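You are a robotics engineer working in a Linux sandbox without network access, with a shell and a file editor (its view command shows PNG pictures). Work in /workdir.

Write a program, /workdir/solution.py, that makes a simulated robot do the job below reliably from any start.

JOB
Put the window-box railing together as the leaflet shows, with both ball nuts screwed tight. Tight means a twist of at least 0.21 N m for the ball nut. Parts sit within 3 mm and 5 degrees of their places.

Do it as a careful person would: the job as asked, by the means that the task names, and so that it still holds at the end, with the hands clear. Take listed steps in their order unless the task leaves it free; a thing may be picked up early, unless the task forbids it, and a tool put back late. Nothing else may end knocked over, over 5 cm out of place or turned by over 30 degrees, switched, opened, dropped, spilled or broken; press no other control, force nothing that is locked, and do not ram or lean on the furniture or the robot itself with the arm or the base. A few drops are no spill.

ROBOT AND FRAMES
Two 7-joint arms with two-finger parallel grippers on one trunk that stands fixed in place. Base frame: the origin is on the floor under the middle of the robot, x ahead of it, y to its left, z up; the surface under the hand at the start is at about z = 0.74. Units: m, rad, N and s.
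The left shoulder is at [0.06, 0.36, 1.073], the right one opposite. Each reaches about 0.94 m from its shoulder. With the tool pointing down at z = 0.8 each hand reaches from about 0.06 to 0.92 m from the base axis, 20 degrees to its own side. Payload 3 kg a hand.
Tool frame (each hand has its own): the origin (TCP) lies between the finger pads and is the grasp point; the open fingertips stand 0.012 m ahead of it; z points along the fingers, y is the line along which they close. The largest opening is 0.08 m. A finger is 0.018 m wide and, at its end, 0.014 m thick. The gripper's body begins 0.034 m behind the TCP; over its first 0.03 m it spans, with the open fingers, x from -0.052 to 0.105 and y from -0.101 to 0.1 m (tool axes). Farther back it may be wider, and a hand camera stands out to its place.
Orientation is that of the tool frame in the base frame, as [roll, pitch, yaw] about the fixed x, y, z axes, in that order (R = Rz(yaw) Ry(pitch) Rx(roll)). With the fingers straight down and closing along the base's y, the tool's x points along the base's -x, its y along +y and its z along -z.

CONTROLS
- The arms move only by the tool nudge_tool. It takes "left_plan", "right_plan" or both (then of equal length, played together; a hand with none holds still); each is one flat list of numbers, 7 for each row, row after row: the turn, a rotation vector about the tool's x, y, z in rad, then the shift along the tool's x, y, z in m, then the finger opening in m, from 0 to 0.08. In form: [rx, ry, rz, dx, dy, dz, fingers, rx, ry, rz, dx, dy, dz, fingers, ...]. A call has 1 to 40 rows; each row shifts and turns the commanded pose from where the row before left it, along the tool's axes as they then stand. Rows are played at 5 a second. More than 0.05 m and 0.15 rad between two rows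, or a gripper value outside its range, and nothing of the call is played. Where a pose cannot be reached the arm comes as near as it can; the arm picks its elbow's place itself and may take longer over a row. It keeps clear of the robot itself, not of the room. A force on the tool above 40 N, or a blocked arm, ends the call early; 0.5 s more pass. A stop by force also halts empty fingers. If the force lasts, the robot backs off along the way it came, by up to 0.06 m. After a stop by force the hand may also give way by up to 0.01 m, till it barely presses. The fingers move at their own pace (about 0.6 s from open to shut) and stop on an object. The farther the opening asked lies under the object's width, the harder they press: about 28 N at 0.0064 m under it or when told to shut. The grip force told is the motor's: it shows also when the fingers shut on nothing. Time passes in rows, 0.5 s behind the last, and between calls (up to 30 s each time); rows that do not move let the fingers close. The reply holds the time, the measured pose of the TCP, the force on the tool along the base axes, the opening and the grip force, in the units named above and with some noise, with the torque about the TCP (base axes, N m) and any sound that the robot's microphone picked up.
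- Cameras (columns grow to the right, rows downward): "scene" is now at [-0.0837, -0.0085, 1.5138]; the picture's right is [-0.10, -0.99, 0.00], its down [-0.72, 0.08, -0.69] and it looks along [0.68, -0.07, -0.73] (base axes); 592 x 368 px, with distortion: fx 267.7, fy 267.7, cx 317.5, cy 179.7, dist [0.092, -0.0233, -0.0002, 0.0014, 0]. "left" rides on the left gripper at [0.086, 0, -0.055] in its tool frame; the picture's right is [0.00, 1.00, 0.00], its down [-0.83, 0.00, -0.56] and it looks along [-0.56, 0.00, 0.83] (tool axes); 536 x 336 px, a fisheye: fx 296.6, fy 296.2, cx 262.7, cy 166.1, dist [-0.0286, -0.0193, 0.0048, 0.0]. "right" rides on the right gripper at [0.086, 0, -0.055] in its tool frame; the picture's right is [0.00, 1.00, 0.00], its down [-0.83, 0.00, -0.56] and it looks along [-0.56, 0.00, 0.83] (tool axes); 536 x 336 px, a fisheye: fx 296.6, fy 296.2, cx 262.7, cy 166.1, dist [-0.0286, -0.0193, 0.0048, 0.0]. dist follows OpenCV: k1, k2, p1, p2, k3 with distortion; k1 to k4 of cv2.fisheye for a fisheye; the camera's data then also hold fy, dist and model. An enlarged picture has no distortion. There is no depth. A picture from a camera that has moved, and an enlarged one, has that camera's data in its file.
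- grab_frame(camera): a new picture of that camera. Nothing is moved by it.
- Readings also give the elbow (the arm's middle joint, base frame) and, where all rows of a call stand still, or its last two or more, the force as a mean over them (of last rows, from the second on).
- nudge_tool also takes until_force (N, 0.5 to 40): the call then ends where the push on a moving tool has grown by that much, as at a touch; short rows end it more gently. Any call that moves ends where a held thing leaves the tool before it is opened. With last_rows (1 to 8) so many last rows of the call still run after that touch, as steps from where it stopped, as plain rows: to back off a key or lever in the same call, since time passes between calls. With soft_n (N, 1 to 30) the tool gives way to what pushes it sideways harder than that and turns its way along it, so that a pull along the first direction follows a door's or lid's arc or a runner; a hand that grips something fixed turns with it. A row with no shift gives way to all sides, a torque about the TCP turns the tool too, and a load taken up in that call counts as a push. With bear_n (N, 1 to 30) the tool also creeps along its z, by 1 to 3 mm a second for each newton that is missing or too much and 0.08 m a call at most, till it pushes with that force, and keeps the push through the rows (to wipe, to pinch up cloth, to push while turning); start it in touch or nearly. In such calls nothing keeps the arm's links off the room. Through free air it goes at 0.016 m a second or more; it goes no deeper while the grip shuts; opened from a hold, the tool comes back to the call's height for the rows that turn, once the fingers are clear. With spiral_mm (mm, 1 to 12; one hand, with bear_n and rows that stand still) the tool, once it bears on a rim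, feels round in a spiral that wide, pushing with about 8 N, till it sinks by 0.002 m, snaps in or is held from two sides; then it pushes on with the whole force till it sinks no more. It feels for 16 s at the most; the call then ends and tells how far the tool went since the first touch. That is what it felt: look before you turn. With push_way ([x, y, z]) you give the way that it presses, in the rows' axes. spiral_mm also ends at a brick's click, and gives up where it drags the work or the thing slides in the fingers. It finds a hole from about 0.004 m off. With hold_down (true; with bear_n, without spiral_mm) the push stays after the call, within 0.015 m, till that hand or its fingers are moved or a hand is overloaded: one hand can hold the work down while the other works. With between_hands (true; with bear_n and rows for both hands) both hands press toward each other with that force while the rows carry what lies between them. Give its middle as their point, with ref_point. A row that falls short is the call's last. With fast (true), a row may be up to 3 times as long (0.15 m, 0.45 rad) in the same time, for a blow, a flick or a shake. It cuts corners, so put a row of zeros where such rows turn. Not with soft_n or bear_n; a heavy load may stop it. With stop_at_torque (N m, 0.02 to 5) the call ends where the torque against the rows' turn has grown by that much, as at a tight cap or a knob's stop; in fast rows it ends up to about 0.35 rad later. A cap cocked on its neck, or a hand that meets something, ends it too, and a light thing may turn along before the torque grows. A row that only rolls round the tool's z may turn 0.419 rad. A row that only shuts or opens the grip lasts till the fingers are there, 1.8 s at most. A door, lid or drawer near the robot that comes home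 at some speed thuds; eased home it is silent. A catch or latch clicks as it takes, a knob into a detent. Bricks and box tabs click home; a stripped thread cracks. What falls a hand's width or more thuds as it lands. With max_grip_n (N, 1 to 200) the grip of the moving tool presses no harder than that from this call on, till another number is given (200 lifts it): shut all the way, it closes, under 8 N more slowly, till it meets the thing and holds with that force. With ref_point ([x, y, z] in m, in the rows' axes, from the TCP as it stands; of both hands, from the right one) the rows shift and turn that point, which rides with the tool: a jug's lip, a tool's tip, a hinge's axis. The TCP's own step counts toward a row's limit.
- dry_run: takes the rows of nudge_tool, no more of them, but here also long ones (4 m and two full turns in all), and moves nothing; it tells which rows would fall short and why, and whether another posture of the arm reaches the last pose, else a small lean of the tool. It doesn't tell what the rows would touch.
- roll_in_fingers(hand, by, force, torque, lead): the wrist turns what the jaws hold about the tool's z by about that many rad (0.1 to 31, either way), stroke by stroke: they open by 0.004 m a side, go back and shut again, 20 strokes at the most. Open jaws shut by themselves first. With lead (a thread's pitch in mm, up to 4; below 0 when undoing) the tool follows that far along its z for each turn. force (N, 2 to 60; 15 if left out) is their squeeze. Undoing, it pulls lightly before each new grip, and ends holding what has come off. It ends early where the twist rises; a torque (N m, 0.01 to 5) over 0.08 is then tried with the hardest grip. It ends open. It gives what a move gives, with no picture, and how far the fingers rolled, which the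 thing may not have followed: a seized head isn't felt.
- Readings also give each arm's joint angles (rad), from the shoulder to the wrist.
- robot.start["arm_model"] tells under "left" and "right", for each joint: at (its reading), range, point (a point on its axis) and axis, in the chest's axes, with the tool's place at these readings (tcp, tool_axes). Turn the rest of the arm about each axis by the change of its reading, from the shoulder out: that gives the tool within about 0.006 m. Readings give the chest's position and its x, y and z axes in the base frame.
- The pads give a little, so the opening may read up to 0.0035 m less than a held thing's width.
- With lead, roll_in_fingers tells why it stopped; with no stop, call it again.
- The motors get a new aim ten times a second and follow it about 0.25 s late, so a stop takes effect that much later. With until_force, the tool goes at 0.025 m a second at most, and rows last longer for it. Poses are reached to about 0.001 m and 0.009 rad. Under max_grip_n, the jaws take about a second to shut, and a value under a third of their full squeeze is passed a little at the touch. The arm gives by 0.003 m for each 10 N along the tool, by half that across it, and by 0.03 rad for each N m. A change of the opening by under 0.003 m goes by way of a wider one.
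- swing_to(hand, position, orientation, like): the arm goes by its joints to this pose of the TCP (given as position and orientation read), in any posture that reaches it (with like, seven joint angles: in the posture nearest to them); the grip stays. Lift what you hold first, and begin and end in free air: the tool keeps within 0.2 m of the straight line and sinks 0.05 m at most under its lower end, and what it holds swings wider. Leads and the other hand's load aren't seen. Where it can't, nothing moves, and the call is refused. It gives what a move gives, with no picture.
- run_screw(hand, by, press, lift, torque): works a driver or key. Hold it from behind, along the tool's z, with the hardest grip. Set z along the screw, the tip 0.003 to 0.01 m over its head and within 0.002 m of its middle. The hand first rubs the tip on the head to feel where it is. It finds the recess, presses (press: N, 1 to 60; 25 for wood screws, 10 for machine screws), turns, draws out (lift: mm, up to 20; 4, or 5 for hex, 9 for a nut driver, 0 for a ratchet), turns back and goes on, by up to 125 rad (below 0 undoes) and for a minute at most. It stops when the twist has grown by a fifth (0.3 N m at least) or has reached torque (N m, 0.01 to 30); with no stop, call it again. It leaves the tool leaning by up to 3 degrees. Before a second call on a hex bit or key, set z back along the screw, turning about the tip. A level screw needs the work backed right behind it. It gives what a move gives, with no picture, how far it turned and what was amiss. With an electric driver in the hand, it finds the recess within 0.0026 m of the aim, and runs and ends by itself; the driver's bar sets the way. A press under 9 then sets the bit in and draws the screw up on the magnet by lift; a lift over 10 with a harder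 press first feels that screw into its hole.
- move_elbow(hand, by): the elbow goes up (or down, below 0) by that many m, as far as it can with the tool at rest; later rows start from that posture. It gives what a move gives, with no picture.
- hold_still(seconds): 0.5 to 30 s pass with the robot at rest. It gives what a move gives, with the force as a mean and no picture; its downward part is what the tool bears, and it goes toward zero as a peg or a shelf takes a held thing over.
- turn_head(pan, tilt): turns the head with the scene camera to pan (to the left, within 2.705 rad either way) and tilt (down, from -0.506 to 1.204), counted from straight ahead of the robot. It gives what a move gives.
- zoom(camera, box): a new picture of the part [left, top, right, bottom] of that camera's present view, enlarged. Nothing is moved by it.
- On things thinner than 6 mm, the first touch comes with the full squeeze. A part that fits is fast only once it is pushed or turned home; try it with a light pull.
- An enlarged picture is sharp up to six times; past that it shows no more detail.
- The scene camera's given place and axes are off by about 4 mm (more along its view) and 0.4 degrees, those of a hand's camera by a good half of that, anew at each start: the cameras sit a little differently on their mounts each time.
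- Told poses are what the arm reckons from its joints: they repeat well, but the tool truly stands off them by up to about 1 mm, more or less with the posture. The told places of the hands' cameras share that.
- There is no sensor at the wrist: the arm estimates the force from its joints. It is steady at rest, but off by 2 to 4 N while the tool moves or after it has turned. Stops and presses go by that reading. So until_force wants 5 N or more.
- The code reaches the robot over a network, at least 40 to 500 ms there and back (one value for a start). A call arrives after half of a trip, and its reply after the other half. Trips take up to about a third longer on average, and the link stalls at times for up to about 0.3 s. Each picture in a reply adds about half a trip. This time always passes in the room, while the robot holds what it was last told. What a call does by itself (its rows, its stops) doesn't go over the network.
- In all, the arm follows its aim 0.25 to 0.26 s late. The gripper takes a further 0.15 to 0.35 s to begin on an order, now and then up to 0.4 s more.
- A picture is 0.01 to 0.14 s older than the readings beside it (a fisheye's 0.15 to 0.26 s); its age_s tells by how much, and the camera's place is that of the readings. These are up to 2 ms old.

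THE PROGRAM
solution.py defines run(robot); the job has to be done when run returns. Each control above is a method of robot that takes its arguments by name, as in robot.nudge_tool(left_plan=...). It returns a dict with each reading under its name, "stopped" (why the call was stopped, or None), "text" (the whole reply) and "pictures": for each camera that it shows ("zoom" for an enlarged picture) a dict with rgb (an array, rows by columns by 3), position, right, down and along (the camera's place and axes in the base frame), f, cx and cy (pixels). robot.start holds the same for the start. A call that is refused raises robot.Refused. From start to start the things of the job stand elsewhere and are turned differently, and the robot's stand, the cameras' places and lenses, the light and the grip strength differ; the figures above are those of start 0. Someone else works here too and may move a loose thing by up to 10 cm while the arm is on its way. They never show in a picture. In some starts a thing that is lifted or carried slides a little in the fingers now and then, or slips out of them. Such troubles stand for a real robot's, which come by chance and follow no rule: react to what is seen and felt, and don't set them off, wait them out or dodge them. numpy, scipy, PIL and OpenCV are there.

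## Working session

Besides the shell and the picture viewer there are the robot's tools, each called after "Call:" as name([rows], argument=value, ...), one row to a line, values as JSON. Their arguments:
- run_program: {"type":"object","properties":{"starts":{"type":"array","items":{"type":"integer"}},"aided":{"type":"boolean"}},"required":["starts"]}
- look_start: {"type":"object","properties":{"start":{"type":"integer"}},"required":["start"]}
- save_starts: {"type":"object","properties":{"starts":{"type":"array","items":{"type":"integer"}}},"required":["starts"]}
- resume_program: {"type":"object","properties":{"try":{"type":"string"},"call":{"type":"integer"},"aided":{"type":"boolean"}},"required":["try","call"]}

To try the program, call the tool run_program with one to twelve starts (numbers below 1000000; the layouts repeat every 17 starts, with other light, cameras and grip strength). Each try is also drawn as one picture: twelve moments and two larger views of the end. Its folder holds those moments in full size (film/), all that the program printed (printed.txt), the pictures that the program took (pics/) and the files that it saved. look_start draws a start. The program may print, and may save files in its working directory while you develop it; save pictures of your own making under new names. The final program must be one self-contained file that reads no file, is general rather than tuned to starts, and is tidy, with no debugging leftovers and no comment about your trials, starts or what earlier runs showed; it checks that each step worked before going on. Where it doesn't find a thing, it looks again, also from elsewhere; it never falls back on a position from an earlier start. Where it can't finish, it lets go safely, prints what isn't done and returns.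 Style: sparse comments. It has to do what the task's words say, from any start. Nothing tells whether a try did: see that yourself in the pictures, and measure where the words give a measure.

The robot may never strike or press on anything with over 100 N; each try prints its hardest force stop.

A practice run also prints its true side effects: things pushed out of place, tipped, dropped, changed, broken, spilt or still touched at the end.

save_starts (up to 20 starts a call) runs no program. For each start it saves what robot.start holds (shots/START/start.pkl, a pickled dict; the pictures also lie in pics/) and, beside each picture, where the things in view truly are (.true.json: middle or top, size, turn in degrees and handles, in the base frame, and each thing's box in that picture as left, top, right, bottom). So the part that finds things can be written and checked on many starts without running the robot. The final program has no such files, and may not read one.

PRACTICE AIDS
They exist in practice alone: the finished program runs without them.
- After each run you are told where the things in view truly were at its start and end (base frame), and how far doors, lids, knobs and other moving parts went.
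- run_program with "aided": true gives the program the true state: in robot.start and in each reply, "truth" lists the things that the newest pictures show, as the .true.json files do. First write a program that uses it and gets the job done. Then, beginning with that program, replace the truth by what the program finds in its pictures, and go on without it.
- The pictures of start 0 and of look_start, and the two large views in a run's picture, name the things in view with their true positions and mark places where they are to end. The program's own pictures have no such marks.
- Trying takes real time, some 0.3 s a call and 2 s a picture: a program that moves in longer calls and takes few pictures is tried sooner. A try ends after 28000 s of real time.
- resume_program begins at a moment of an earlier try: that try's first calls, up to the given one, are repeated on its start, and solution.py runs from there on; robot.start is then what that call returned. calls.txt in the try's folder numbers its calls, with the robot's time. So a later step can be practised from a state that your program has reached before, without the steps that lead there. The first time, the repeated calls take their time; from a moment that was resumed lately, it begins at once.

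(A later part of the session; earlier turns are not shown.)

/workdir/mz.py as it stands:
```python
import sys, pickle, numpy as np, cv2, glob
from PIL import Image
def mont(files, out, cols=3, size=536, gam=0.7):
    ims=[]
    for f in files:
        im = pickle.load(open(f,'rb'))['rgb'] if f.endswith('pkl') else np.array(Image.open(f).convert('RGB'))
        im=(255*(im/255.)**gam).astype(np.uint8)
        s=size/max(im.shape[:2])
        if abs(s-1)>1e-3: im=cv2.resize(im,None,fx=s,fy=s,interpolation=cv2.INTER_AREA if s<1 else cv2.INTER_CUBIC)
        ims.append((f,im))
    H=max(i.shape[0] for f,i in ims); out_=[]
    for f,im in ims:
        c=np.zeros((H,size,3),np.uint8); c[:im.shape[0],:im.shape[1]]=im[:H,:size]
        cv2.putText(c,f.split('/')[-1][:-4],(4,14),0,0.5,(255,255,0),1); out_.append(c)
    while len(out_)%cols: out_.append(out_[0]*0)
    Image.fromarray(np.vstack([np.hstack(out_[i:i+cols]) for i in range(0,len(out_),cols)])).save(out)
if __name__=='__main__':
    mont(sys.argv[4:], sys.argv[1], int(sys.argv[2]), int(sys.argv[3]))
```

Call:
run_program(starts=[54,55,56,57,58,59,60,61,62,63], aided=false)

```text
start 54: the program ran to its end; ended at 1496 s after 602 calls; force stops 0; side effects: none; picture: runs/033_start54/film.png
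truly, at the start (base frame, m): picket middle [0.476, 0.331, 0.848], turned -76.0 degrees; small collar middle [0.679, -0.348, 0.748], turned -172.0 degrees; finial middle [0.422, -0.357, 0.768], turned -163.0 degrees; picket middle [0.526, 0.343, 0.848], turned -76.0 degrees; small collar middle [0.377, -0.017, 0.748], turned 60.0 degrees; finial middle [0.547, -0.435, 0.768], turned -36.0 degrees; picket middle [0.577, 0.355, 0.848], turned -76.0 degrees; small collar middle [0.392, -0.074, 0.748], turned -152.0 degrees; finial middle [0.741, -0.369, 0.768], turned -23.0 degrees; picket middle [0.627, 0.368, 0.848], turned -76.0 degrees; small collar middle [0.709, 0.045, 0.748], turned 162.0 degrees; finial middle [0.673, -0.274, 0.768], turned -109.0 degrees; picket middle [0.678, 0.38, 0.848], turned -76.0 degrees; small collar middle [0.523, -0.254, 0.748], turned -95.0 degrees; finial middle [0.786, -0.002, 0.768], turned 112.0 degrees; top rail middle [0.445, 0.0, 0.747], turned -90.0 degrees
truly, at the end (base frame, m): picket middle [0.588, 0.112, 0.851], turned 0.0 degrees; small collar middle [0.588, 0.056, 0.794], turned -90.0 degrees; finial middle [0.588, 0.0, 0.958], turned -90.0 degrees; picket middle [0.588, 0.056, 0.851], turned -90.0 degrees; small collar middle [0.588, -0.112, 0.794], turned 0.0 degrees; finial middle [0.59, -0.112, 0.958], turned -90.0 degrees; picket middle [0.588, 0.0, 0.851], turned -90.0 degrees; small collar middle [0.588, -0.056, 0.794], turned -180.0 degrees; finial middle [0.588, 0.056, 0.958], turned 90.0 degrees; picket middle [0.589, -0.056, 0.851], turned -90.0 degrees; small collar middle [0.588, 0.111, 0.794], turned -180.0 degrees; finial middle [0.588, -0.056, 0.958], turned 90.0 degrees; picket middle [0.589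, -0.113, 0.851], turned -90.0 degrees; small collar middle [0.588, 0.0, 0.794], turned -90.0 degrees; finial middle [0.588, 0.112, 0.958], turned -180.0 degrees; top rail middle [0.588, -0.001, 0.923], turned -90.0 degrees
The railing is assembled.

start 55: the program ran to its end; ended at 1592 s after 600 calls; force stops 1, the hardest at 40 N; side effects: none; picture: runs/033_start55/film.png
truly, at the start (base frame, m): picket middle [0.5, 0.368, 0.848], turned -61.0 degrees; small collar middle [0.441, -0.194, 0.748], turned 179.0 degrees; finial middle [0.798, -0.338, 0.768], turned 144.0 degrees; picket middle [0.546, 0.393, 0.848], turned -61.0 degrees; small collar middle [0.472, -0.132, 0.748], turned -123.0 degrees; finial middle [0.538, -0.135, 0.768], turned 46.0 degrees; picket middle [0.591, 0.418, 0.848], turned -61.0 degrees; small collar middle [0.598, -0.16, 0.748], turned 31.0 degrees; finial middle [0.685, -0.411, 0.768], turned 20.0 degrees; picket middle [0.637, 0.443, 0.848], turned -61.0 degrees; small collar middle [0.551, -0.452, 0.748], turned 72.0 degrees; finial middle [0.791, -0.179, 0.768], turned -148.0 degrees; picket middle [0.683, 0.468, 0.848], turned -61.0 degrees; small collar middle [0.478, -0.307, 0.748], turned -101.0 degrees; finial middle [0.539, 0.075, 0.768], turned -19.0 degrees; top rail middle [0.495, 0.1, 0.747], turned -90.0 degrees
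truly, at the end (base frame, m): picket middle [0.64, 0.202, 0.851], turned -1.0 degrees; small collar middle [0.639, 0.145, 0.794], turned 0.0 degrees; finial middle [0.64, 0.146, 0.958], turned -92.0 degrees; picket middle [0.64, 0.146, 0.851], turned -90.0 degrees; small collar middle [0.638, -0.022, 0.794], turned 180.0 degrees; finial middle [0.639, 0.034, 0.958], turned 89.0 degrees; picket middle [0.64, 0.09, 0.851], turned -90.0 degrees; small collar middle [0.64, 0.202, 0.794], turned -90.0 degrees; finial middle [0.639, -0.022, 0.958], turned 0.0 degrees; picket middle [0.639, -0.022, 0.851], turned -90.0 degrees; small collar middle [0.638, 0.034, 0.794], turned 179.0 degrees; finial middle [0.641, 0.202, 0.958], turned 180.0 degrees; picket middle [0.639, 0.034, 0.851], turned -1.0 degrees; small collar middle [0.639, 0.09, 0.794], turned 1.0 degrees; finial middle [0.64, 0.09, 0.958], turned 90.0 degrees; top rail middle [0.639, 0.089, 0.923], turned -91.0 degrees
The railing is assembled.

start 56: the program ran to its end; ended at 1561 s after 634 calls; force stops 0; side effects: none; picture: runs/033_start56/film.png
truly, at the start (base frame, m): picket middle [0.508, 0.367, 0.848], turned -102.0 degrees; small collar middle [0.493, -0.04, 0.748], turned -131.0 degrees; finial middle [0.575, -0.371, 0.768], turned 178.0 degrees; picket middle [0.559, 0.356, 0.848], turned -102.0 degrees; small collar middle [0.789, -0.207, 0.748], turned 43.0 degrees; finial middle [0.81, -0.435, 0.768], turned 94.0 degrees; picket middle [0.61, 0.344, 0.848], turned -102.0 degrees; small collar middle [0.826, -0.083, 0.748], turned -172.0 degrees; finial middle [0.483, -0.184, 0.768], turned -166.0 degrees; picket middle [0.66, 0.333, 0.848], turned -102.0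 degrees; small collar middle [0.49, -0.119, 0.748], turned 46.0 degrees; finial middle [0.565, -0.485, 0.768], turned 164.0 degrees; picket middle [0.711, 0.322, 0.848], turned -102.0 degrees; small collar middle [0.66, -0.435, 0.748], turned 105.0 degrees; finial middle [0.794, 0.012, 0.768], turned 93.0 degrees; top rail middle [0.545, 0.0, 0.747], turned -90.0 degrees
truly, at the end (base frame, m): picket middle [0.69, -0.112, 0.851], turned -90.0 degrees; small collar middle [0.69, 0.112, 0.794], turned -90.0 degrees; finial middle [0.691, 0.055, 0.958], turned -90.0 degrees; picket middle [0.69, -0.056, 0.851], turned -90.0 degrees; small collar middle [0.69, -0.112, 0.794], turned -90.0 degrees; finial middle [0.689, -0.112, 0.958], turned 90.0 degrees; picket middle [0.69, 0.056, 0.851], turned -90.0 degrees; small collar middle [0.69, 0.001, 0.794], turned -90.0 degrees; finial middle [0.69, -0.057, 0.958], turned 180.0 degrees; picket middle [0.69, 0.0, 0.851], turned -90.0 degrees; small collar middle [0.69, 0.056, 0.794], turned 90.0 degrees; finial middle [0.69, 0.0, 0.958], turned -180.0 degrees; picket middle [0.69, 0.112, 0.851], turned -90.0 degrees; small collar middle [0.69, -0.055, 0.794], turned -180.0 degrees; finial middle [0.69, 0.112, 0.958], turned 180.0 degrees; top rail middle [0.691, -0.001, 0.923], turned -90.0 degrees
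The railing is assembled.

start 57: the program ran to its end; ended at 1578 s after 562 calls; force stops 0; side effects: none; picture: runs/033_start57/film.png
truly, at the start (base frame, m): picket middle [0.502, 0.362, 0.848], turned -102.0 degrees; small collar middle [0.425, -0.32, 0.748], turned -37.0 degrees; finial middle [0.426, -0.125, 0.768], turned 11.0 degrees; picket middle [0.553, 0.352, 0.848], turned -102.0 degrees; small collar middle [0.683, -0.222, 0.748], turned 114.0 degrees; finial middle [0.738, -0.385, 0.768], turned 85.0 degrees; picket middle [0.604, 0.341, 0.848], turned -102.0 degrees; small collar middle [0.672, -0.42, 0.748], turned 169.0 degrees; finial middle [0.57, -0.328, 0.768], turned -171.0 degrees; picket middle [0.655, 0.33, 0.848], turned -102.0 degrees; small collar middle [0.48, -0.233, 0.748], turned -22.0 degrees; finial middle [0.711, 0.052, 0.768], turned -94.0 degrees; picket middle [0.706, 0.32, 0.848], turned -102.0 degrees; small collar middle [0.737, -0.117, 0.748], turned -6.0 degrees; finial middle [0.461, -0.172, 0.768], turned -129.0 degrees; top rail middle [0.403, 0.165, 0.747], turned -96.0 degrees
truly, at the end (base frame, m): picket middle [0.591, -0.062, 0.851], turned -90.0 degrees; small collar middle [0.591, -0.062, 0.794], turned -1.0 degrees; finial middle [0.592, -0.062, 0.958], turned 90.0 degrees; picket middle [0.591, -0.006, 0.852], turned -90.0 degrees; small collar middle [0.591, -0.007, 0.794], turned 0.0 degrees; finial middle [0.592, 0.162, 0.958], turned 90.0 degrees; picket middle [0.591, 0.05, 0.852], turned -90.0 degrees; small collar middle [0.591, 0.049, 0.794], turned 90.0 degrees; finial middle [0.592, 0.106, 0.958], turned -91.0 degrees; picket middle [0.591, 0.106, 0.851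], turned -90.0 degrees; small collar middle [0.591, 0.162, 0.794], turned -90.0 degrees; finial middle [0.593, -0.007, 0.958], turned 180.0 degrees; picket middle [0.591, 0.162, 0.851], turned -90.0 degrees; small collar middle [0.591, 0.105, 0.794], turned -90.0 degrees; finial middle [0.593, 0.049, 0.958], turned -90.0 degrees; top rail middle [0.591, 0.049, 0.923], turned -90.0 degrees
The railing is assembled.

start 58: the program ran to its end; ended at 1389 s after 532 calls; force stops 0; side effects: none; picture: runs/033_start58/film.png
truly, at the start (base frame, m): picket middle [0.531, 0.362, 0.848], turned -98.0 degrees; small collar middle [0.736, -0.179, 0.748], turned 55.0 degrees; finial middle [0.489, -0.488, 0.768], turned -25.0 degrees; picket middle [0.583, 0.354, 0.848], turned -98.0 degrees; small collar middle [0.623, -0.453, 0.748], turned 157.0 degrees; finial middle [0.739, -0.243, 0.768], turned 90.0 degrees; picket middle [0.634, 0.347, 0.848], turned -98.0 degrees; small collar middle [0.388, -0.314, 0.748], turned -100.0 degrees; finial middle [0.535, -0.237, 0.768], turned 133.0 degrees; picket middle [0.686, 0.34, 0.848], turned -98.0 degrees; small collar middle [0.743, -0.126, 0.748], turned 56.0 degrees; finial middle [0.727, -0.044, 0.768], turned 163.0 degrees; picket middle [0.737, 0.333, 0.848], turned -98.0 degrees; small collar middle [0.69, -0.505, 0.748], turned -21.0 degrees; finial middle [0.644, -0.341, 0.768], turned 20.0 degrees; top rail middle [0.443, 0.046, 0.747], turned -104.0 degrees
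truly, at the end (base frame, m): picket middle [0.59, -0.112, 0.851], turned -90.0 degrees; small collar middle [0.589, 0.056, 0.794], turned 0.0 degrees; finial middle [0.59, -0.112, 0.958], turned -90.0 degrees; picket middle [0.59, -0.056, 0.851], turned -90.0 degrees; small collar middle [0.589, -0.057, 0.794], turned -89.0 degrees; finial middle [0.59, 0.056, 0.958], turned -180.0 degrees; picket middle [0.59, 0.0, 0.851], turned -90.0 degrees; small collar middle [0.589, -0.001, 0.794], turned 0.0 degrees; finial middle [0.589, 0.113, 0.958], turned 180.0 degrees; picket middle [0.59, 0.056, 0.851], turned -90.0 degrees; small collar middle [0.589, 0.111, 0.794], turned -90.0 degrees; finial middle [0.59, 0.001, 0.958], turned -90.0 degrees; picket middle [0.59, 0.112, 0.851], turned -90.0 degrees; small collar middle [0.589, -0.112, 0.794], turned 90.0 degrees; finial middle [0.59, -0.056, 0.958], turned 90.0 degrees; top rail middle [0.59, 0.001, 0.923], turned -90.0 degrees
The railing is assembled.

start 59: the program ran to its end; ended at 1607 s after 644 calls; force stops 0; side effects: none; picture: runs/033_start59/film.png
truly, at the start (base frame, m): picket middle [0.615, 0.232, 0.848], turned -88.0 degrees; small collar middle [0.716, -0.474, 0.748], turned 98.0 degrees; finial middle [0.438, -0.457, 0.768], turned 153.0 degrees; picket middle [0.667, 0.234, 0.848], turned -88.0 degrees; small collar middle [0.661, -0.502, 0.748], turned -77.0 degrees; finial middle [0.445, -0.234, 0.768], turned -22.0 degrees; picket middle [0.719, 0.235, 0.848], turned -88.0 degrees; small collar middle [0.43, -0.059, 0.748], turned -154.0 degrees; finial middle [0.848, -0.142, 0.768], turned 127.0 degrees; picket middle [0.771, 0.237, 0.848], turned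 -88.0 degrees; small collar middle [0.684, -0.547, 0.748], turned 97.0 degrees; finial middle [0.444, -0.355, 0.768], turned 46.0 degrees; picket middle [0.823, 0.238, 0.848], turned -88.0 degrees; small collar middle [0.782, -0.448, 0.748], turned 34.0 degrees; finial middle [0.746, -0.127, 0.768], turned 4.0 degrees; top rail middle [0.5, -0.039, 0.747], turned -88.0 degrees
truly, at the end (base frame, m): picket middle [0.64, -0.212, 0.851], turned 90.0 degrees; small collar middle [0.64, -0.099, 0.794], turned 90.0 degrees; finial middle [0.641, -0.099, 0.958], turned 180.0 degrees; picket middle [0.64, 0.012, 0.851], turned 0.0 degrees; small collar middle [0.639, 0.013, 0.794], turned 0.0 degrees; finial middle [0.64, -0.155, 0.958], turned 0.0 degrees; picket middle [0.64, -0.044, 0.851], turned -90.0 degrees; small collar middle [0.64, -0.212, 0.794], turned -180.0 degrees; finial middle [0.639, 0.012, 0.958], turned 0.0 degrees; picket middle [0.64, -0.1, 0.851], turned -90.0 degrees; small collar middle [0.64, -0.155, 0.794], turned -180.0 degrees; finial middle [0.641, -0.212, 0.958], turned 0.0 degrees; picket middle [0.64, -0.155, 0.851], turned -90.0 degrees; small collar middle [0.639, -0.044, 0.794], turned 0.0 degrees; finial middle [0.64, -0.044, 0.958], turned -90.0 degrees; top rail middle [0.64, -0.1, 0.923], turned -90.0 degrees
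The railing is assembled.

start 60: the program ran to its end; ended at 1828 s after 699 calls; force stops 0; side effects: none; picture: runs/033_start60/film.png
truly, at the start (base frame, m): picket middle [0.511, 0.34, 0.848], turned -98.0 degrees; small collar middle [0.741, 0.038, 0.748], turned 35.0 degrees; finial middle [0.506, -0.315, 0.768], turned 20.0 degrees; picket middle [0.562, 0.333, 0.848], turned -98.0 degrees; small collar middle [0.698, -0.247, 0.748], turned -107.0 degrees; finial middle [0.648, -0.296, 0.768], turned 174.0 degrees; picket middle [0.614, 0.325, 0.848], turned -98.0 degrees; small collar middle [0.582, -0.401, 0.748], turned -1.0 degrees; finial middle [0.435, -0.002, 0.768], turned 85.0 degrees; picket middle [0.665, 0.317, 0.848], turned -98.0 degrees; small collar middle [0.457, -0.253, 0.748], turned -69.0 degrees; finial middle [0.748, -0.247, 0.768], turned 178.0 degrees; picket middle [0.717, 0.31, 0.848], turned -98.0 degrees; small collar middle [0.795, 0.042, 0.748], turned 54.0 degrees; finial middle [0.772, -0.442, 0.768], turned -63.0 degrees; top rail middle [0.498, -0.007, 0.747], turned 85.0 degrees
truly, at the end (base frame, m): picket middle [0.64, -0.056, 0.851], turned -90.0 degrees; small collar middle [0.639, 0.112, 0.794], turned 0.0 degrees; finial middle [0.641, -0.055, 0.958], turned 90.0 degrees; picket middle [0.64, -0.112, 0.851], turned -90.0 degrees; small collar middle [0.639, -0.112, 0.794], turned 180.0 degrees; finial middle [0.64, 0.001, 0.958], turned -179.0 degrees; picket middle [0.64, 0.0, 0.851], turned -90.0 degrees; small collar middle [0.64, 0.0, 0.794], turned 90.0 degrees; finial middle [0.64, 0.056, 0.958], turned 90.0 degrees; picket middle [0.64, 0.056, 0.851], turned -90.0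 degrees; small collar middle [0.639, 0.056, 0.794], turned 0.0 degrees; finial middle [0.64, 0.112, 0.958], turned -90.0 degrees; picket middle [0.64, 0.112, 0.851], turned -90.0 degrees; small collar middle [0.64, -0.056, 0.794], turned -90.0 degrees; finial middle [0.641, -0.112, 0.958], turned -90.0 degrees; top rail middle [0.64, 0.001, 0.923], turned 90.0 degrees
The railing is assembled.

start 61: the program ran to its end; ended at 1586 s after 667 calls; force stops 0; side effects: none; picture: runs/033_start61/film.png
truly, at the start (base frame, m): picket middle [0.524, 0.306, 0.848], turned -95.0 degrees; small collar middle [0.446, -0.186, 0.748], turned -100.0 degrees; finial middle [0.592, -0.439, 0.768], turned 172.0 degrees; picket middle [0.576, 0.301, 0.848], turned -95.0 degrees; small collar middle [0.665, -0.377, 0.748], turned 32.0 degrees; finial middle [0.735, -0.256, 0.768], turned 129.0 degrees; picket middle [0.628, 0.296, 0.848], turned -95.0 degrees; small collar middle [0.511, -0.283, 0.748], turned -43.0 degrees; finial middle [0.734, -0.458, 0.768], turned -8.0 degrees; picket middle [0.68, 0.292, 0.848], turned -95.0 degrees; small collar middle [0.517, -0.345, 0.748], turned 66.0 degrees; finial middle [0.583, -0.532, 0.768], turned -60.0 degrees; picket middle [0.731, 0.287, 0.848], turned -95.0 degrees; small collar middle [0.585, -0.295, 0.748], turned -106.0 degrees; finial middle [0.735, -0.083, 0.768], turned -112.0 degrees; top rail middle [0.527, -0.045, 0.747], turned 95.0 degrees
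truly, at the end (base frame, m): picket middle [0.642, 0.059, 0.852], turned -90.0 degrees; small collar middle [0.642, -0.108, 0.794], turned -90.0 degrees; finial middle [0.642, 0.115, 0.958], turned 90.0 degrees; picket middle [0.641, 0.116, 0.851], turned 0.0 degrees; small collar middle [0.641, 0.116, 0.794], turned 90.0 degrees; finial middle [0.642, 0.002, 0.958], turned 91.0 degrees; picket middle [0.642, 0.003, 0.852], turned -90.0 degrees; small collar middle [0.642, -0.052, 0.794], turned 0.0 degrees; finial middle [0.643, -0.053, 0.958], turned 90.0 degrees; picket middle [0.643, -0.108, 0.851], turned -90.0 degrees; small collar middle [0.642, 0.004, 0.794], turned 90.0 degrees; finial middle [0.643, -0.108, 0.958], turned -90.0 degrees; picket middle [0.642, -0.052, 0.851], turned 0.0 degrees; small collar middle [0.641, 0.059, 0.794], turned -90.0 degrees; finial middle [0.641, 0.058, 0.958], turned -90.0 degrees; top rail middle [0.643, 0.003, 0.923], turned 90.0 degrees
The railing is assembled.

start 62: the program ran to its end; ended at 1383 s after 526 calls; force stops 0; side effects: none; picture: runs/033_start62/film.png
truly, at the start (base frame, m): picket middle [0.465, 0.371, 0.848], turned -105.0 degrees; small collar middle [0.504, -0.468, 0.748], turned 157.0 degrees; finial middle [0.586, -0.327, 0.768], turned 1.0 degrees; picket middle [0.516, 0.357, 0.848], turned -105.0 degrees; small collar middle [0.388, -0.082, 0.748], turned -27.0 degrees; finial middle [0.409, -0.371, 0.768], turned 23.0 degrees; picket middle [0.566, 0.344, 0.848], turned -105.0 degrees; small collar middle [0.562, -0.445, 0.748], turned -85.0 degrees; finial middle [0.559, -0.274, 0.768], turned -46.0 degrees; picket middle [0.616, 0.331, 0.848],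 turned -105.0 degrees; small collar middle [0.715, -0.255, 0.748], turned -169.0 degrees; finial middle [0.391, -0.449, 0.768], turned -21.0 degrees; picket middle [0.666, 0.318, 0.848], turned -105.0 degrees; small collar middle [0.501, 0.002, 0.748], turned 90.0 degrees; finial middle [0.526, -0.389, 0.768], turned 156.0 degrees; top rail middle [0.451, 0.002, 0.747], turned -92.0 degrees
truly, at the end (base frame, m): picket middle [0.59, -0.112, 0.851], turned -90.0 degrees; small collar middle [0.59, 0.0, 0.794], turned 0.0 degrees; finial middle [0.59, 0.056, 0.958], turned 0.0 degrees; picket middle [0.59, -0.056, 0.851], turned -90.0 degrees; small collar middle [0.59, -0.112, 0.794], turned 0.0 degrees; finial middle [0.591, -0.113, 0.958], turned 0.0 degrees; picket middle [0.59, -0.001, 0.852], turned -90.0 degrees; small collar middle [0.59, 0.055, 0.794], turned -180.0 degrees; finial middle [0.59, 0.112, 0.958], turned 0.0 degrees; picket middle [0.59, 0.056, 0.851], turned -90.0 degrees; small collar middle [0.59, 0.111, 0.794], turned 90.0 degrees; finial middle [0.59, -0.002, 0.958], turned 0.0 degrees; picket middle [0.59, 0.112, 0.851], turned -90.0 degrees; small collar middle [0.59, -0.057, 0.794], turned 90.0 degrees; finial middle [0.59, -0.056, 0.958], turned -180.0 degrees; top rail middle [0.59, -0.001, 0.923], turned -90.0 degrees
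The railing is assembled.

start 63: the program ran to its end; ended at 1493 s after 592 calls; force stops 0; side effects: none; picture: runs/033_start63/film.png
truly, at the start (base frame, m): picket middle [0.67, 0.296, 0.848], turned -110.0 degrees; small collar middle [0.485, -0.064, 0.748], turned 11.0 degrees; finial middle [0.82, -0.256, 0.768], turned 62.0 degrees; picket middle [0.719, 0.279, 0.848], turned -110.0 degrees; small collar middle [0.862, -0.402, 0.748], turned 58.0 degrees; finial middle [0.542, -0.53, 0.768], turned 87.0 degrees; picket middle [0.768, 0.261, 0.848], turned -110.0 degrees; small collar middle [0.758, -0.49, 0.748], turned 86.0 degrees; finial middle [0.58, -0.268, 0.768], turned -115.0 degrees; picket middle [0.817, 0.243, 0.848], turned -110.0 degrees; small collar middle [0.792, -0.052, 0.748], turned -92.0 degrees; finial middle [0.533, -0.274, 0.768], turned 52.0 degrees; picket middle [0.865, 0.225, 0.848], turned -110.0 degrees; small collar middle [0.86, 0.006, 0.748], turned 48.0 degrees; finial middle [0.641, -0.309, 0.768], turned -78.0 degrees; top rail middle [0.547, -0.042, 0.747], turned -91.0 degrees
truly, at the end (base frame, m): picket middle [0.69, -0.162, 0.851], turned 90.0 degrees; small collar middle [0.689, -0.161, 0.794], turned 0.0 degrees; finial middle [0.69, -0.162, 0.958], turned -90.0 degrees; picket middle [0.689, -0.106, 0.852], turned -90.0 degrees; small collar middle [0.69, -0.05, 0.794], turned 90.0 degrees; finial middle [0.69, 0.062, 0.958], turned 0.0 degrees; picket middle [0.69, -0.05, 0.851], turned -90.0 degrees; small collar middle [0.689, 0.006, 0.794], turned 180.0 degrees; finial middle [0.691, 0.006, 0.958], turned -90.0 degrees; picket middle [0.69, 0.006, 0.851], turned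 -90.0 degrees; small collar middle [0.69, 0.062, 0.794], turned -90.0 degrees; finial middle [0.69, -0.05, 0.958], turned 0.0 degrees; picket middle [0.69, 0.062, 0.851], turned -90.0 degrees; small collar middle [0.69, -0.107, 0.794], turned 0.0 degrees; finial middle [0.688, -0.106, 0.958], turned -90.0 degrees; top rail middle [0.689, -0.051, 0.923], turned -90.0 degrees
The railing is assembled.
```

```bash
cd /workdir && ls runs/033_start55 runs/033_start55/film && ls runs/033_start55/pics | wc -l && ls runs/033_start55/pics | head -8 && cat runs/033_start55/printed.txt && awk '{$1="";$2="";$3=""; print}' runs/033_start55/calls.txt | sort | uniq -c | sort -rn | head -20
```

```text
runs/033_start55:
calls.txt
film
film.png
pics
printed.txt
solution.py

runs/033_start55/film:
00_0s.png
01_39s.png
02_77s.png
03_145s.png
04_213s.png
05_348s.png
06_489s.png
07_678s.png
08_1000s.png
09_1206s.png
10_1409s.png
11_1592s.png
214
000_left.json
000_left.png
000_right.json
000_right.png
000_scene.json
000_scene.png
006_zoom.json
006_zoom.png
The railing is assembled.
    325    nudge_tool
    104    zoom
     99    hold_still
     65    swing_to
      6    roll_in_fingers
      1    turn_head
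```

View /workdir/runs/033_start55/film.png

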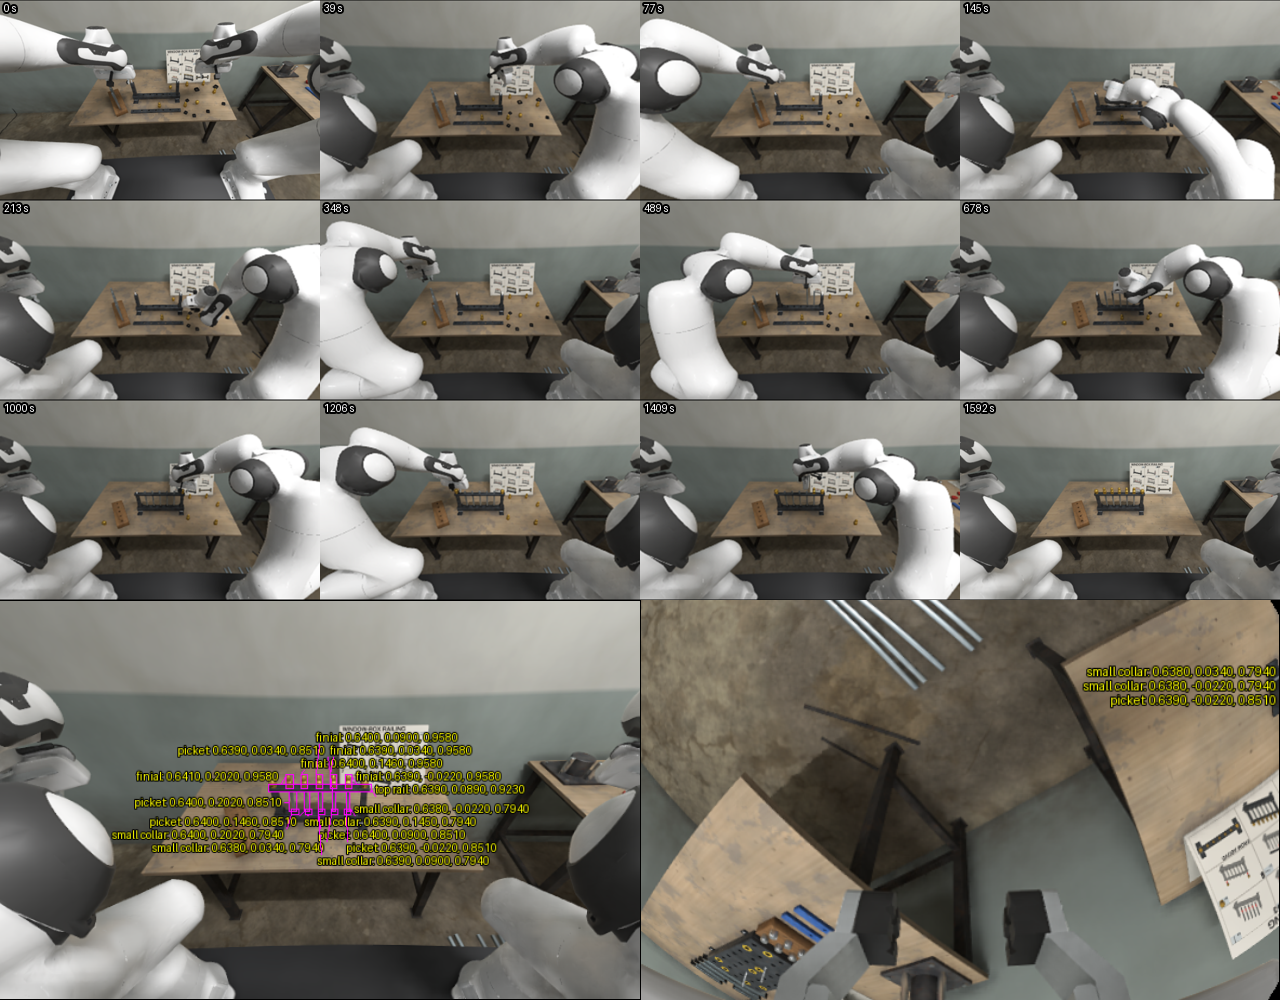

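```bash
cd /workdir && cat > cl.py <<'EOF'
import sys
for r in sys.argv[1:]:
    L = [l.split() for l in open(f'runs/{r}/calls.txt')]
    L = [l for l in L if l and l[0].isdigit()]
    out = ''; prev = 0
    for l in L:
        n, t, c = int(l[0]), float(l[1]), l[3]
        s = {'nudge_tool': 'n', 'zoom': 'Z', 'hold_still': '.', 'swing_to': 'S', 'roll_in_fingers': 'R', 'turn_head': 'H'}[c]
        if s == 'Z': out += f'Z{n} '
        elif s == 'n': out += f'n{t - prev:.0f}'
        else: out += s
        prev = t
    print(r, out)
EOF
python3 cl.py 033_start55; head -3 runs/033_start55/calls.txt; cat runs/033_start55/pics/006_zoom.json | head -30
```

```text
033_start55 SSH.Z5 Z6 S.Z9 S.Z12 S.Z15 S.Z18 S.Z21 S.Z24 S.Z27 S.Z30 S.Z33 S.Z36 SS.Z40 S.Z43 S.Z46 S.Z49 S.Z52 S.Z55 S.Z58 S.Z61 S.Z64 SS.Z68 n2n3n2n1n6.Z75 n1n3n2n6n4n1n2.Z84 n4Sn1.Z89 n2n3n2n1n7n1n3n1n2n2Sn1.Z103 n2n3n2n1n11n6.Z111 n1n1n3n2n6n3n1n1.Z121 n31SS.Z126 n2n3n2n1n39n3n1n3n2n1n8S.Z140 n1n3n2n2n10.Z147 n1n1n1n2n2n1n1.Z156 n1n2n2n1n1.Z163 n1n2n2n2n1.Z170 n1n2n2n1n6n1n2n2n1S.Z182 S.Z185 S.Z188 n2n3n2n2n10.Z195 n1n1n3n2n1.Z202 S.Z205 n1n3n2n2n15.Z212 n1n1n3n2n1.Z219 S.Z222 n2n3n2n2n5.Z229 n1n3n2n1.Z235 S.Z238 S.Z241 S.Z244 S.Z247 n2n3n1n2n4.Z254 n1n3n2n1.Z260 S.Z263 n1n3n2n2n4.Z270 n1n1n3n2n1.Z277 n3Sn1.Z282 n2n3n2n1n7.Z289 n1n3n2n6n5n1n1.Z298 n4SS.Z303 n2n3n2n1n11.Z310 n1n1n1n1n1n3n2n6n5n2n1.Z323 n3Sn1.Z328 n2n3n2n1n9.Z335 n1n3n2n6n4n2n1.Z344 n3Sn1.Z349 n2n3n2n1n10n1.Z357 n1n1n3n1n6n5n2n1.Z367 n3Sn1.Z372 n2n3n2n1n13n3.Z380 n1n3n2n6n5n1n1.Z389 n8S.Z393 n2n3n2n1n6n1n3n2n1n2S.Z406 n2n3n1n2n2n5.Z414 n2n3n2n1.Z420 S.Z423 n2n3n2n1n6.Z430 n1n1RRRn2n1n1n2n1S.Z443 S.Z446 Z447 SS.Z451 n2n3n2n1n7.Z458 n1n1RRRn2n2n1n1n1S.Z471 S.Z474 Z475 SS.Z479 n3n3n2n1n9.Z486 n2n2n2n1.Z492 n2Sn1.Z497 n2n3n2n1n9.Z504 n1n2n2n1.Z510 n2Sn1.Z515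 n2n3n2n1n10n2.Z523 n1n2n2n1.Z529 n2Sn1.Z534 n2n3n1n2n1n12n4.Z543 n1n2n2n1.Z549 n2Sn1.Z554 n2n2n1n1n1n2S.Z563 Z564 S.Z567 n2n2n1n1n1n1n2n1n2S.Z579 Z580 S.Z583 n2n3n1n2n1n14n5.Z592 n1n2n2n1.Z598 n1S
1 2.5 s swing_to
2 4.9 s swing_to
3 6.2 s turn_head
{"position": [-0.079, 0.0, 1.5215], "right": [0.0004, -1.0, 0.0], "down": [-0.66, -0.0003, -0.7513], "along": [0.7513, 0.0003, -0.66], "f": 474.5, "cx": 411.0, "cy": 187.9, "age_s": 0.099}
```

```bash
cd /workdir && P=runs/033_start55/pics && python3 mz.py m.png 4 380 $P/075_zoom.png $P/084_zoom.png $P/089_zoom.png $P/103_zoom.png $P/111_zoom.png $P/121_zoom.png $P/126_zoom.png $P/140_zoom.png $P/147_zoom.png $P/156_zoom.png $P/182_zoom.png $P/195_zoom.png; sed -n 100,182p runs/033_start55/calls.txt | awk '{printf "%s:%s:%s ", $1,$2,substr($4,1,2)}'; grep -n -B1 -A30 "^carry" runs/031_start38/log.txt | head -90 | cut -c1-220
```

```text
100:191.3:sw 101:192.4:nu 102:193.6:ho 103:193.8:zo 104:195.9:nu 105:198.6:nu 106:200.6:nu 107:201.7:nu 108:212.6:nu 109:219.1:nu 110:220.3:ho 111:220.4:zo 112:221.7:nu 113:222.5:nu 114:225.2:nu 115:226.8:nu 116:233.1:nu 117:235.9:nu 118:237.3:nu 119:238.4:nu 120:239.6:ho 121:239.8:zo 122:271.2:nu 123:275.8:sw 124:279.3:sw 125:280.5:ho 126:280.7:zo 127:282.7:nu 128:285.4:nu 129:286.9:nu 130:288.0:nu 131:326.7:nu 132:329.4:nu 133:330.4:nu 134:333.1:nu 135:334.6:nu 136:335.7:nu 137:343.2:nu 138:347.6:sw 139:348.7:ho 140:348.9:zo 141:350.3:nu 142:352.9:nu 143:354.4:nu 144:355.9:nu 145:366.2:nu 146:367.4:ho 147:367.6:zo 148:368.8:nu 149:369.7:nu 150:370.6:nu 151:372.2:nu 152:374.2:nu 153:375.4:nu 154:376.3:nu 155:377.5:ho 156:377.7:zo 157:378.9:nu 158:380.6:nu 159:382.5:nu 160:383.8:nu 161:384.8:nu 162:386.0:ho 163:386.2:zo 164:387.4:nu 165:389.2:nu 166:391.0:nu 167:392.5:nu 168:393.4:nu 169:394.5:ho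 170:394.7:zo 171:396.0:nu 172:397.7:nu 173:399.7:nu 174:401.1:nu 175:407.0:nu 176:408.0:nu 177:410.5:nu 178:412.4:nu 179:413.5:nu 180:416.3:sw 181:417.4:ho 182:417.6:zo 78-advance post collar 0.175
79:carry post collar [ 0.7589 -0.4457  0.7493] yaw 43 tilt 0 right cost 0.08 open 0.059 hand yaw 133 z [ 0. -0. -1.] > yaw -90 z [-0.  0. -1.] at [ 0.667 -0.295  0.74 ] post collar [ 0.6667 -0.2948  0.7494] yaw 180 tilt 
80-take post collar [ 0.7589 -0.4457  0.7493] yaw 43 tilt 0 right cost 0.08 open 0.059 hand yaw 133 z [ 0. -0. -1.] > yaw -90 z [-0.  0. -1.] at [ 0.667 -0.295  0.74 ]
81-  #85 156.1 nudge r 5  p[0.6389, -0.0382, 1.0403] w0.0498 F[0.1, 0.7, -1.1] M[-0.15, -0.05, 0.07] q[-0.3, 0.7, -0.7, 2.1, -1.1] 
82-  #86 159.5 swing r   p[0.7587, -0.4463, 1.0403] w0.0498 F[4.1, -0.8, -7.8] M[-0.07, -0.04, 0.14] q[-0.0, 1.4, 0.0, 1.2, 0.7] 
83-  #87 160.6 nudge r 1  p[0.7593, -0.4447, 0.9992] w0.0498 F[6.7, -1.0, -8.8] M[0.03, 0.12, 0.17] q[-0.0, 1.5, 0.0, 1.1, 0.7] 
84-     fit v023_aim settle post collar d[0.6, -0.3, -0.0, -0.0, -0.0, -12.4] s 0.95 like 0.62 cl 0.91
85-  #90 164.7 nudge r 7  p[0.759, -0.4457, 0.8039] w0.0589 F[4.7, -1.0, -6.0] M[-0.08, -0.09, 0.13] q[-0.0, 1.5, 0.0, 0.8, 0.7] 
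86-  #91 167.4 nudge r 3 {'until_force': 8} p[0.7589, -0.4458, 0.7543] w0.0589 F[0.8, -0.9, -0.9] M[0.06, 0.13, 0.11] q[-0.0, 1.5, 0.0, 0.7, 0.7] 
87-  #92 169.3 nudge r 2 {'max_grip_n': 200} p[0.7589, -0.4459, 0.7541] w0.0 F[0.5, -1.1, -1.7] M[0.17, 0.06, -0.04] q[-0.0, 1.5, 0.0, 0.7, 0.7] 
88-  #93 171.1 nudge r 2 {'max_grip_n': 200} p[0.7589, -0.4459, 0.7541] w0.0593 F[0.3, -1.1, -1.6] M[0.11, 0.05, -0.04] q[-0.0, 1.5, 0.0, 0.7, 0.7] 
89-  #94 173.6 nudge r 9  p[0.7586, -0.4467, 0.9993] w0.0593 F[0.8, -1.5, -1.9] M[-0.01, 0.26, 0.03] q[-0.0, 1.5, 0.0, 1.1, 0.7] 
90-TROUBLE the grasp missed a post collar
91-recover
92-look_round
93-  #95 175.6 swing r   p[0.7139, -0.4461, 1.0702] w0.0593 F[-0.2, -0.1, -1.5] M[0.09, 0.37, -0.05] q[0.0, 1.2, -0.0, 1.7, -0.1] 
94-inspect post collar [ 0.7307 -0.4021  0.7493] yaw 43 tilt 0
95-     fit v025_inspect settle post collar d[-0.2, -0.2, -0.0, 0.0, -0.0, -36.8] s 0.96 like 0.61 cl 0.90
96-     fit v025_inspect settle post collar d[0.4, 0.4, -0.0, 0.0, -0.0, 4.7] s 0.45 like 0.15 cl 0.54
97-     fit v025_inspect settle post collar d[0.5, -0.6, 0.0, -0.0, -0.0, -20.3] s 0.59 like 0.57 cl 0.63
98-     fit v025_inspect settle post collar d[-0.2, 0.5, -0.0, -0.0, -0.0, -5.3] s 0.39 like 0.59 cl 0.79
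99-   -> 0.96 post collar [ 0.7305 -0.4023  0.7493] yaw 43 tilt 0 [-0. -0.  1.]
100-  missing {}
101-   post collar [ 0.7305 -0.4023  0.7493] yaw 43 tilt 0
102-STATE 98 rss 449
103-advance post collar 0.175
104:carry post collar [ 0.7305 -0.4023  0.7493] yaw 43 tilt 0 right cost 0.17 open 0.059 hand yaw -137 z [ 0.  0. -1.] > yaw -90 z [-0.  0. -1.] at [ 0.667 -0.295  0.74 ] post collar [ 0.6667 -0.2948  0.7494] yaw 90 tilt
105-take post collar [ 0.7305 -0.4023  0.7493] yaw 43 tilt 0 right cost 0.17 open 0.059 hand yaw -137 z [ 0.  0. -1.] > yaw -90 z [-0.  0. -1.] at [ 0.667 -0.295  0.74 ]
106-  #99 184.2 swing r   p[0.7303, -0.4027, 1.0002] w0.0593 F[-3.5, -0.7, 0.6] M[0.17, 0.06, -0.05] q[0.0, 1.6, -0.0, 1.1, -0.8] 
107-     fit v026_aim settle post collar d[-0.2, 0.2, -0.0, 0.0, -0.0, -1.2] s 0.86 like 0.63 cl 0.90
108-  #102 188.4 nudge r 7  p[0.7303, -0.4024, 0.8035] w0.0593 F[-4.1, -0.6, 0.3] M[0.26, 0.07, -0.04] q[0.0, 1.7, -0.0, 0.7, -0.8] 
109-  #103 191.1 nudge r 3 {'until_force': 8} p[0.731, -0.4014, 0.7544] w0.0593 F[1.0, 0.0, -1.1] M[-0.21, -0.02, 0.14] q[0.0, 1.7, -0.0, 0.6, -0.8] 
110-  #104 192.1 nudge r 1 {'until_force': 8} p[0.7302, -0.4019, 0.7539] w0.0593 F[-0.3, 0.1, 0.4] M[0.02, -0.04, -0.1] q[0.0, 1.7, -0.0, 0.6, -0.8] 
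111-  #105 194.2 nudge r 2 {'max_grip_n': 200} p[0.7302, -0.4022, 0.754] w0.0384 F[0.0, -0.1, 0.7] M[0.01, 0.04, -0.15] q[0.0, 1.7, -0.0, 0.6, -0.8] 
112-  #106 195.5 nudge r 2  p[0.7304, -0.4017, 0.7693] w0.0384 F[0.3, -1.1, -0.5] M[0.12, 0.16, -0.07] q[0.0, 1.7, -0.0, 0.6, -0.8] 
113-set_down
114-  #107 199.1 nudge r 13  p[0.6664, -0.2951, 0.8043] w0.0384 F[-2.5, 0.0, 1.5] M[0.24, -0.13, -0.07] q[0.2, 2.0, -0.2, 0.6, -1.3] 
115-  #108 200.0 nudge r 1  p[0.6677, -0.2947, 0.7943] w0.0384 F[-2.4, 1.5, 2.2] M[0.01, -0.03, -0.09] q[0.2, 2.0, -0.2, 0.6, -1.3] 
116-  #109 201.0 nudge r 1  p[0.6665, -0.2959, 0.7937] w0.0384 F[-2.6, 1.5, 1.3] M[-0.02, -0.07, -0.04] q[0.2, 2.0, -0.2, 0.6, -1.3] 
117-  #110 203.8 nudge r 9 {'until_force': 7} p[0.6662, -0.2949, 0.754] w0.0384 F[0.8, -2.0, -1.0] M[0.1, -0.04, -0.03] q[0.2, 1.9, -0.2, 0.5, -1.3] ["stopped in row 9 (right hand): the force on the tool changed by as mu
118-     STOPPED stopped in row 9 (right hand): the force on the tool changed by as much as was asked; the commanded pose now lies on the row's line, as far along as the tool got
119-  #111 205.2 nudge r 2 {'max_grip_n': 200} p[0.6662, -0.295, 0.754] w0.0494 F[0.7, -2.0, -0.9] M[0.09, -0.03, -0.03] q[0.2, 1.9, -0.2, 0.5, -1.3] 
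120-  #112 206.3 nudge r 2  p[0.6662, -0.2947, 0.8084] w0.0494 F[0.6, -0.4, -1.4] M[0.09, -0.06, -0.13] q[0.2, 2.0, -0.2, 0.6, -1.3] 
121-STATE 112 rss 449
122-advance post collar 0.175
123-take post collar [ 0.6667 -0.2948  0.7494] yaw 90 tilt 0 right cost 1.48 open 0.059 hand yaw 90 z [ 0.    0.52 -0.85] > yaw -0 z [ 0.52 -0.   -0.85] at [0.638 0.275 0.945]
124-  #113 211.0 swing r   p[0.6661, -0.4058, 0.9344] w0.0494 F[8.9, -2.0, -4.7] M[0.44, 0.25, 0.39] q[-0.0, 1.9, 0.6, 1.1, 1.0] 
125-     fit v027_aim settle post collar d[0.2, -0.1, -0.0, 0.0, -0.0, -4.8] s 0.87 like 0.60 cl 0.88
126-  #116 214.8 nudge r 6  p[0.665, -0.3225, 0.7997] w0.0585 F[8.7, -2.5, -5.4] M[0.53, 0.19, 0.61] q[0.1, 1.9, 0.8, 0.8, 0.9] 
127-  #117 217.5 nudge r 3 {'until_force': 8} p[0.6661, -0.2966, 0.7573] w0.0585 F[-0.6, -0.7, -1.3] M[0.13, 0.0, -0.15] q[0.1, 1.9, 0.8, 0.7, 0.9] 
128-  #118 219.1 nudge r 2 {'max_grip_n': 200} p[0.6658, -0.2967, 0.7563] w0.0384 F[-0.6, -0.5, -0.8] M[0.03, -0.11, -0.17] q[0.1, 1.9, 0.8, 0.7, 0.9] 
129-  #119 220.4 nudge r 2  p[0.6664, -0.2969, 0.7722] w0.0384 F[0.0, -0.6, 0.3] M[-0.03, 0.03, -0.16] q[0.1, 1.9, 0.8, 0.7, 0.9] 
130-insert
131-  #120 231.8 nudge r 40  p[0.5479, -0.297, 0.8375] w0.0384 F[-8.5, 0.0, 4.9] M[-0.12, -0.01, -0.21] q[-0.7, 2.6, -0.9, -0.2, -1.3] 
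132-  #121 240.7 nudge r 40  p[0.5561, 0.2295, 0.9849] w0.0384 F[-9.8, 0.9, 6.4] M[-0.09, 0.31, -0.34] q[0.2, 1.5, -0.8, 0.8, -1.7] 
133-  #122 242.5 nudge r 5  p[0.6356, 0.2762, 0.986] w0.0384 F[-10.5, 1.1, 7.8] M[-0.11, 0.23, -0.34] q[0.2, 0.8, -0.7, 1.1, -2.0] 
134-     fit v028_sight measure post collar d[-0.2, -1.3, -0.5, 11.6, 1.7, -1.1] s 0.87 like 0.21 cl 0.71
--
149-advance picket -0.112
150:carry finial [ 0.7906 -0.1784  0.7677] yaw 31 tilt 0 right cost 1.07 open 0.042 hand yaw -149 z [-0.13 -0.08 -0.99] > yaw -0 z [ 0.15 -0.   -0.99] at [0.568 0.195 0.74 ] finial [0.5682 0.1955 0.7678] yaw 180 tilt 0
151-take finial [ 0.7906 -0.1784  0.7677] yaw 31 tilt 0 right cost 1.07 open 0.042 hand yaw -149 z [-0.13 -0.08 -0.99] > yaw -0 z [ 0.15 -0.   -0.99] at [0.568 0.195 0.74 ]
152-  #134 274.8 nudge r 3  p[0.58, 0.2741, 1.0] w0.0498 F[0.6, -0.7, -0.3] M[0.02, -0.06, 0.11] q[-0.3, 1.4, -1.3, 0.8, -1.2] 
153-  #135 277.5 swing r   p[0.7476, -0.1868, 1.0008] w0.0498 F[3.7, -0.8, -3.3] M[0.12, 0.19, 0.03] q[-0.0, 1.2, -0.0, 1.4, -0.3] 
154-  #136 279.4 nudge r 5  p[0.7984, -0.173, 0.8246] w0.0498 F[4.6, -2.6, -4.6] M[0.17, 0.26, 0.03] q[-0.0, 0.9, -0.0, 1.3, -0.3] 
155-     fit v030_aim settle finial d[0.2, -0.5, -0.0, 0.0, -0.0, 5.3] s 0.53 like 0.93 cl 0.87
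156-  #139 282.7 nudge r 1  p[0.7972, -0.1743, 0.8153] w0.0418 F[4.5, -1.6, -3.8] M[0.1, 0.08, 0.04] q[-0.0, 0.9, -0.0, 1.3, -0.3] 
157-  #140 285.5 nudge r 3 {'until_force': 8} p[0.79, -0.1785, 0.7658] w0.0418 F[0.6, 0.4, 0.3] M[-0.08, 0.27, 0.01] q[-0.0, 0.9, -0.0, 1.2, -0.3] 
158-  #141 287.1 nudge r 2 {'max_grip_n': 200} p[0.79, -0.1785, 0.7657] w0.0217 F[0.3, 0.3, 0.2] M[-0.03, 0.26, -0.01] q[-0.0, 0.9, -0.0, 1.2, -0.3] 
159-  #142 288.2 nudge r 2  p[0.7901, -0.1784, 0.7802] w0.0217 F[1.1, -0.6, -2.0] M[0.03, 0.27, -0.15] q[-0.0, 0.9, -0.0, 1.2, -0.3] 
160-set_down
161-  #143 302.8 nudge r 37  p[0.7591, -0.1263, 0.9679] w0.0 F[-1.2, -0.4, -0.6] M[0.02, 0.01, 0.08] q[0.1, 1.1, -0.1, 1.4, -0.5] ['heard: thud', 'stopped in row 13 (right hand): the held thing left the tool; the command
162-     STOPPED stopped in row 13 (right hand): the held thing left the tool; the commanded pose is now the measured one
163-TROUBLE a finial slipped out of the fingers
164-recover
165-  #144 304.5 nudge r 2 {'max_grip_n': 200} p[0.7596, -0.1266, 0.9693] w0.0498 F[-0.5, 0.3, 0.5] M[-0.02, 0.07, -0.1] q[0.1, 1.1, -0.1, 1.4, -0.5] 
166-look_round
167-  #145 306.6 swing r   p[0.7142, -0.1259, 1.0697] w0.0498 F[2.0, 0.5, -0.5] M[-0.04, 0.27, -0.12] q[-0.0, 0.9, 0.1, 1.8, 0.3] 
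168-inspect finial [ 0.7336 -0.2136  0.751 ] yaw -60 tilt 90
169-     fit v032_inspect settle finial d[0.9, 0.0, 0.0, 0.0, 0.0, -7.5] s 0.27 like 0.66 cl 0.23
170-     fit v032_inspect settle finial d[-0.5, 0.1, 0.0, -0.0, -0.0, -64.1] s 0.67 like 0.95 cl 0.80
171-   -> 0.67 finial [ 0.7331 -0.2135  0.751 ] yaw -58 tilt 90 [-0.85 -0.53  0.  ]
172-  missing {}
173-   finial [ 0.7331 -0.2135  0.751 ] yaw -58 tilt 90
174-STATE 148 rss 449
175-advance picket -0.112
176:carry ball nut [ 0.7578 -0.0193  0.7586] yaw 1 tilt 0 left cost 0.92 open 0.052 hand yaw 76 z [-0.07 -0.29 -0.96] > yaw 90 z [-0.   -0.3  -0.96] at [0.494 0.511 0.74 ] ball nut [0.4941 0.5107 0.7586] yaw 15 tilt 0
177-take ball nut [ 0.7578 -0.0193  0.7586] yaw 1 tilt 0 left cost 0.92 open 0.052 hand yaw 76 z [-0.07 -0.29 -0.96] > yaw 90 z [-0.   -0.3  -0.96] at [0.494 0.511 0.74 ]
178-  #149 344.2 swing r   p[0.2997, -0.6198, 1.1505] w0.0498 F[2.6, -0.4, -1.7] M[0.04, 0.21, -0.01] q[0.0, 2.5, 0.0, 1.3, -0.2] 
179-  #150 347.9 swing l   p[0.7733, 0.0467, 0.9786] w0.0802 F[-3.7, -0.5, 0.2] M[0.4, -0.69, 0.14] q[-0.0, 1.0, 0.3, 1.2, -1.6] 
180-     fit v033_aim settle ball nut d[-0.3, 0.1, 0.0, -0.0, 0.0, 23.6] s 0.96 like 0.96 cl 0.88Traceback (most recent call last):
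  File "/workdir/mz.py", line 18, in <module>
    mont(sys.argv[4:], sys.argv[1], int(sys.argv[2]), int(sys.argv[3]))
    ~~~~^^^^^^^^^^^^^^^^^^^^^^^^^^^^^^^^^^^^^^^^^^^^^^^^^^^^^^^^^^^^^^^
  File "/workdir/mz.py", line 6, in mont
    im = pickle.load(open(f,'rb'))['rgb'] if f.endswith('pkl') else np.array(Image.open(f).convert('RGB'))
                                                                             ~~~~~~~~~~^^^
    fp = builtins.open(filename, "rb")
FileNotFoundError: [Errno 2] No such file or directory: 'runs/033_start55/pics/084_zoom.png'
```

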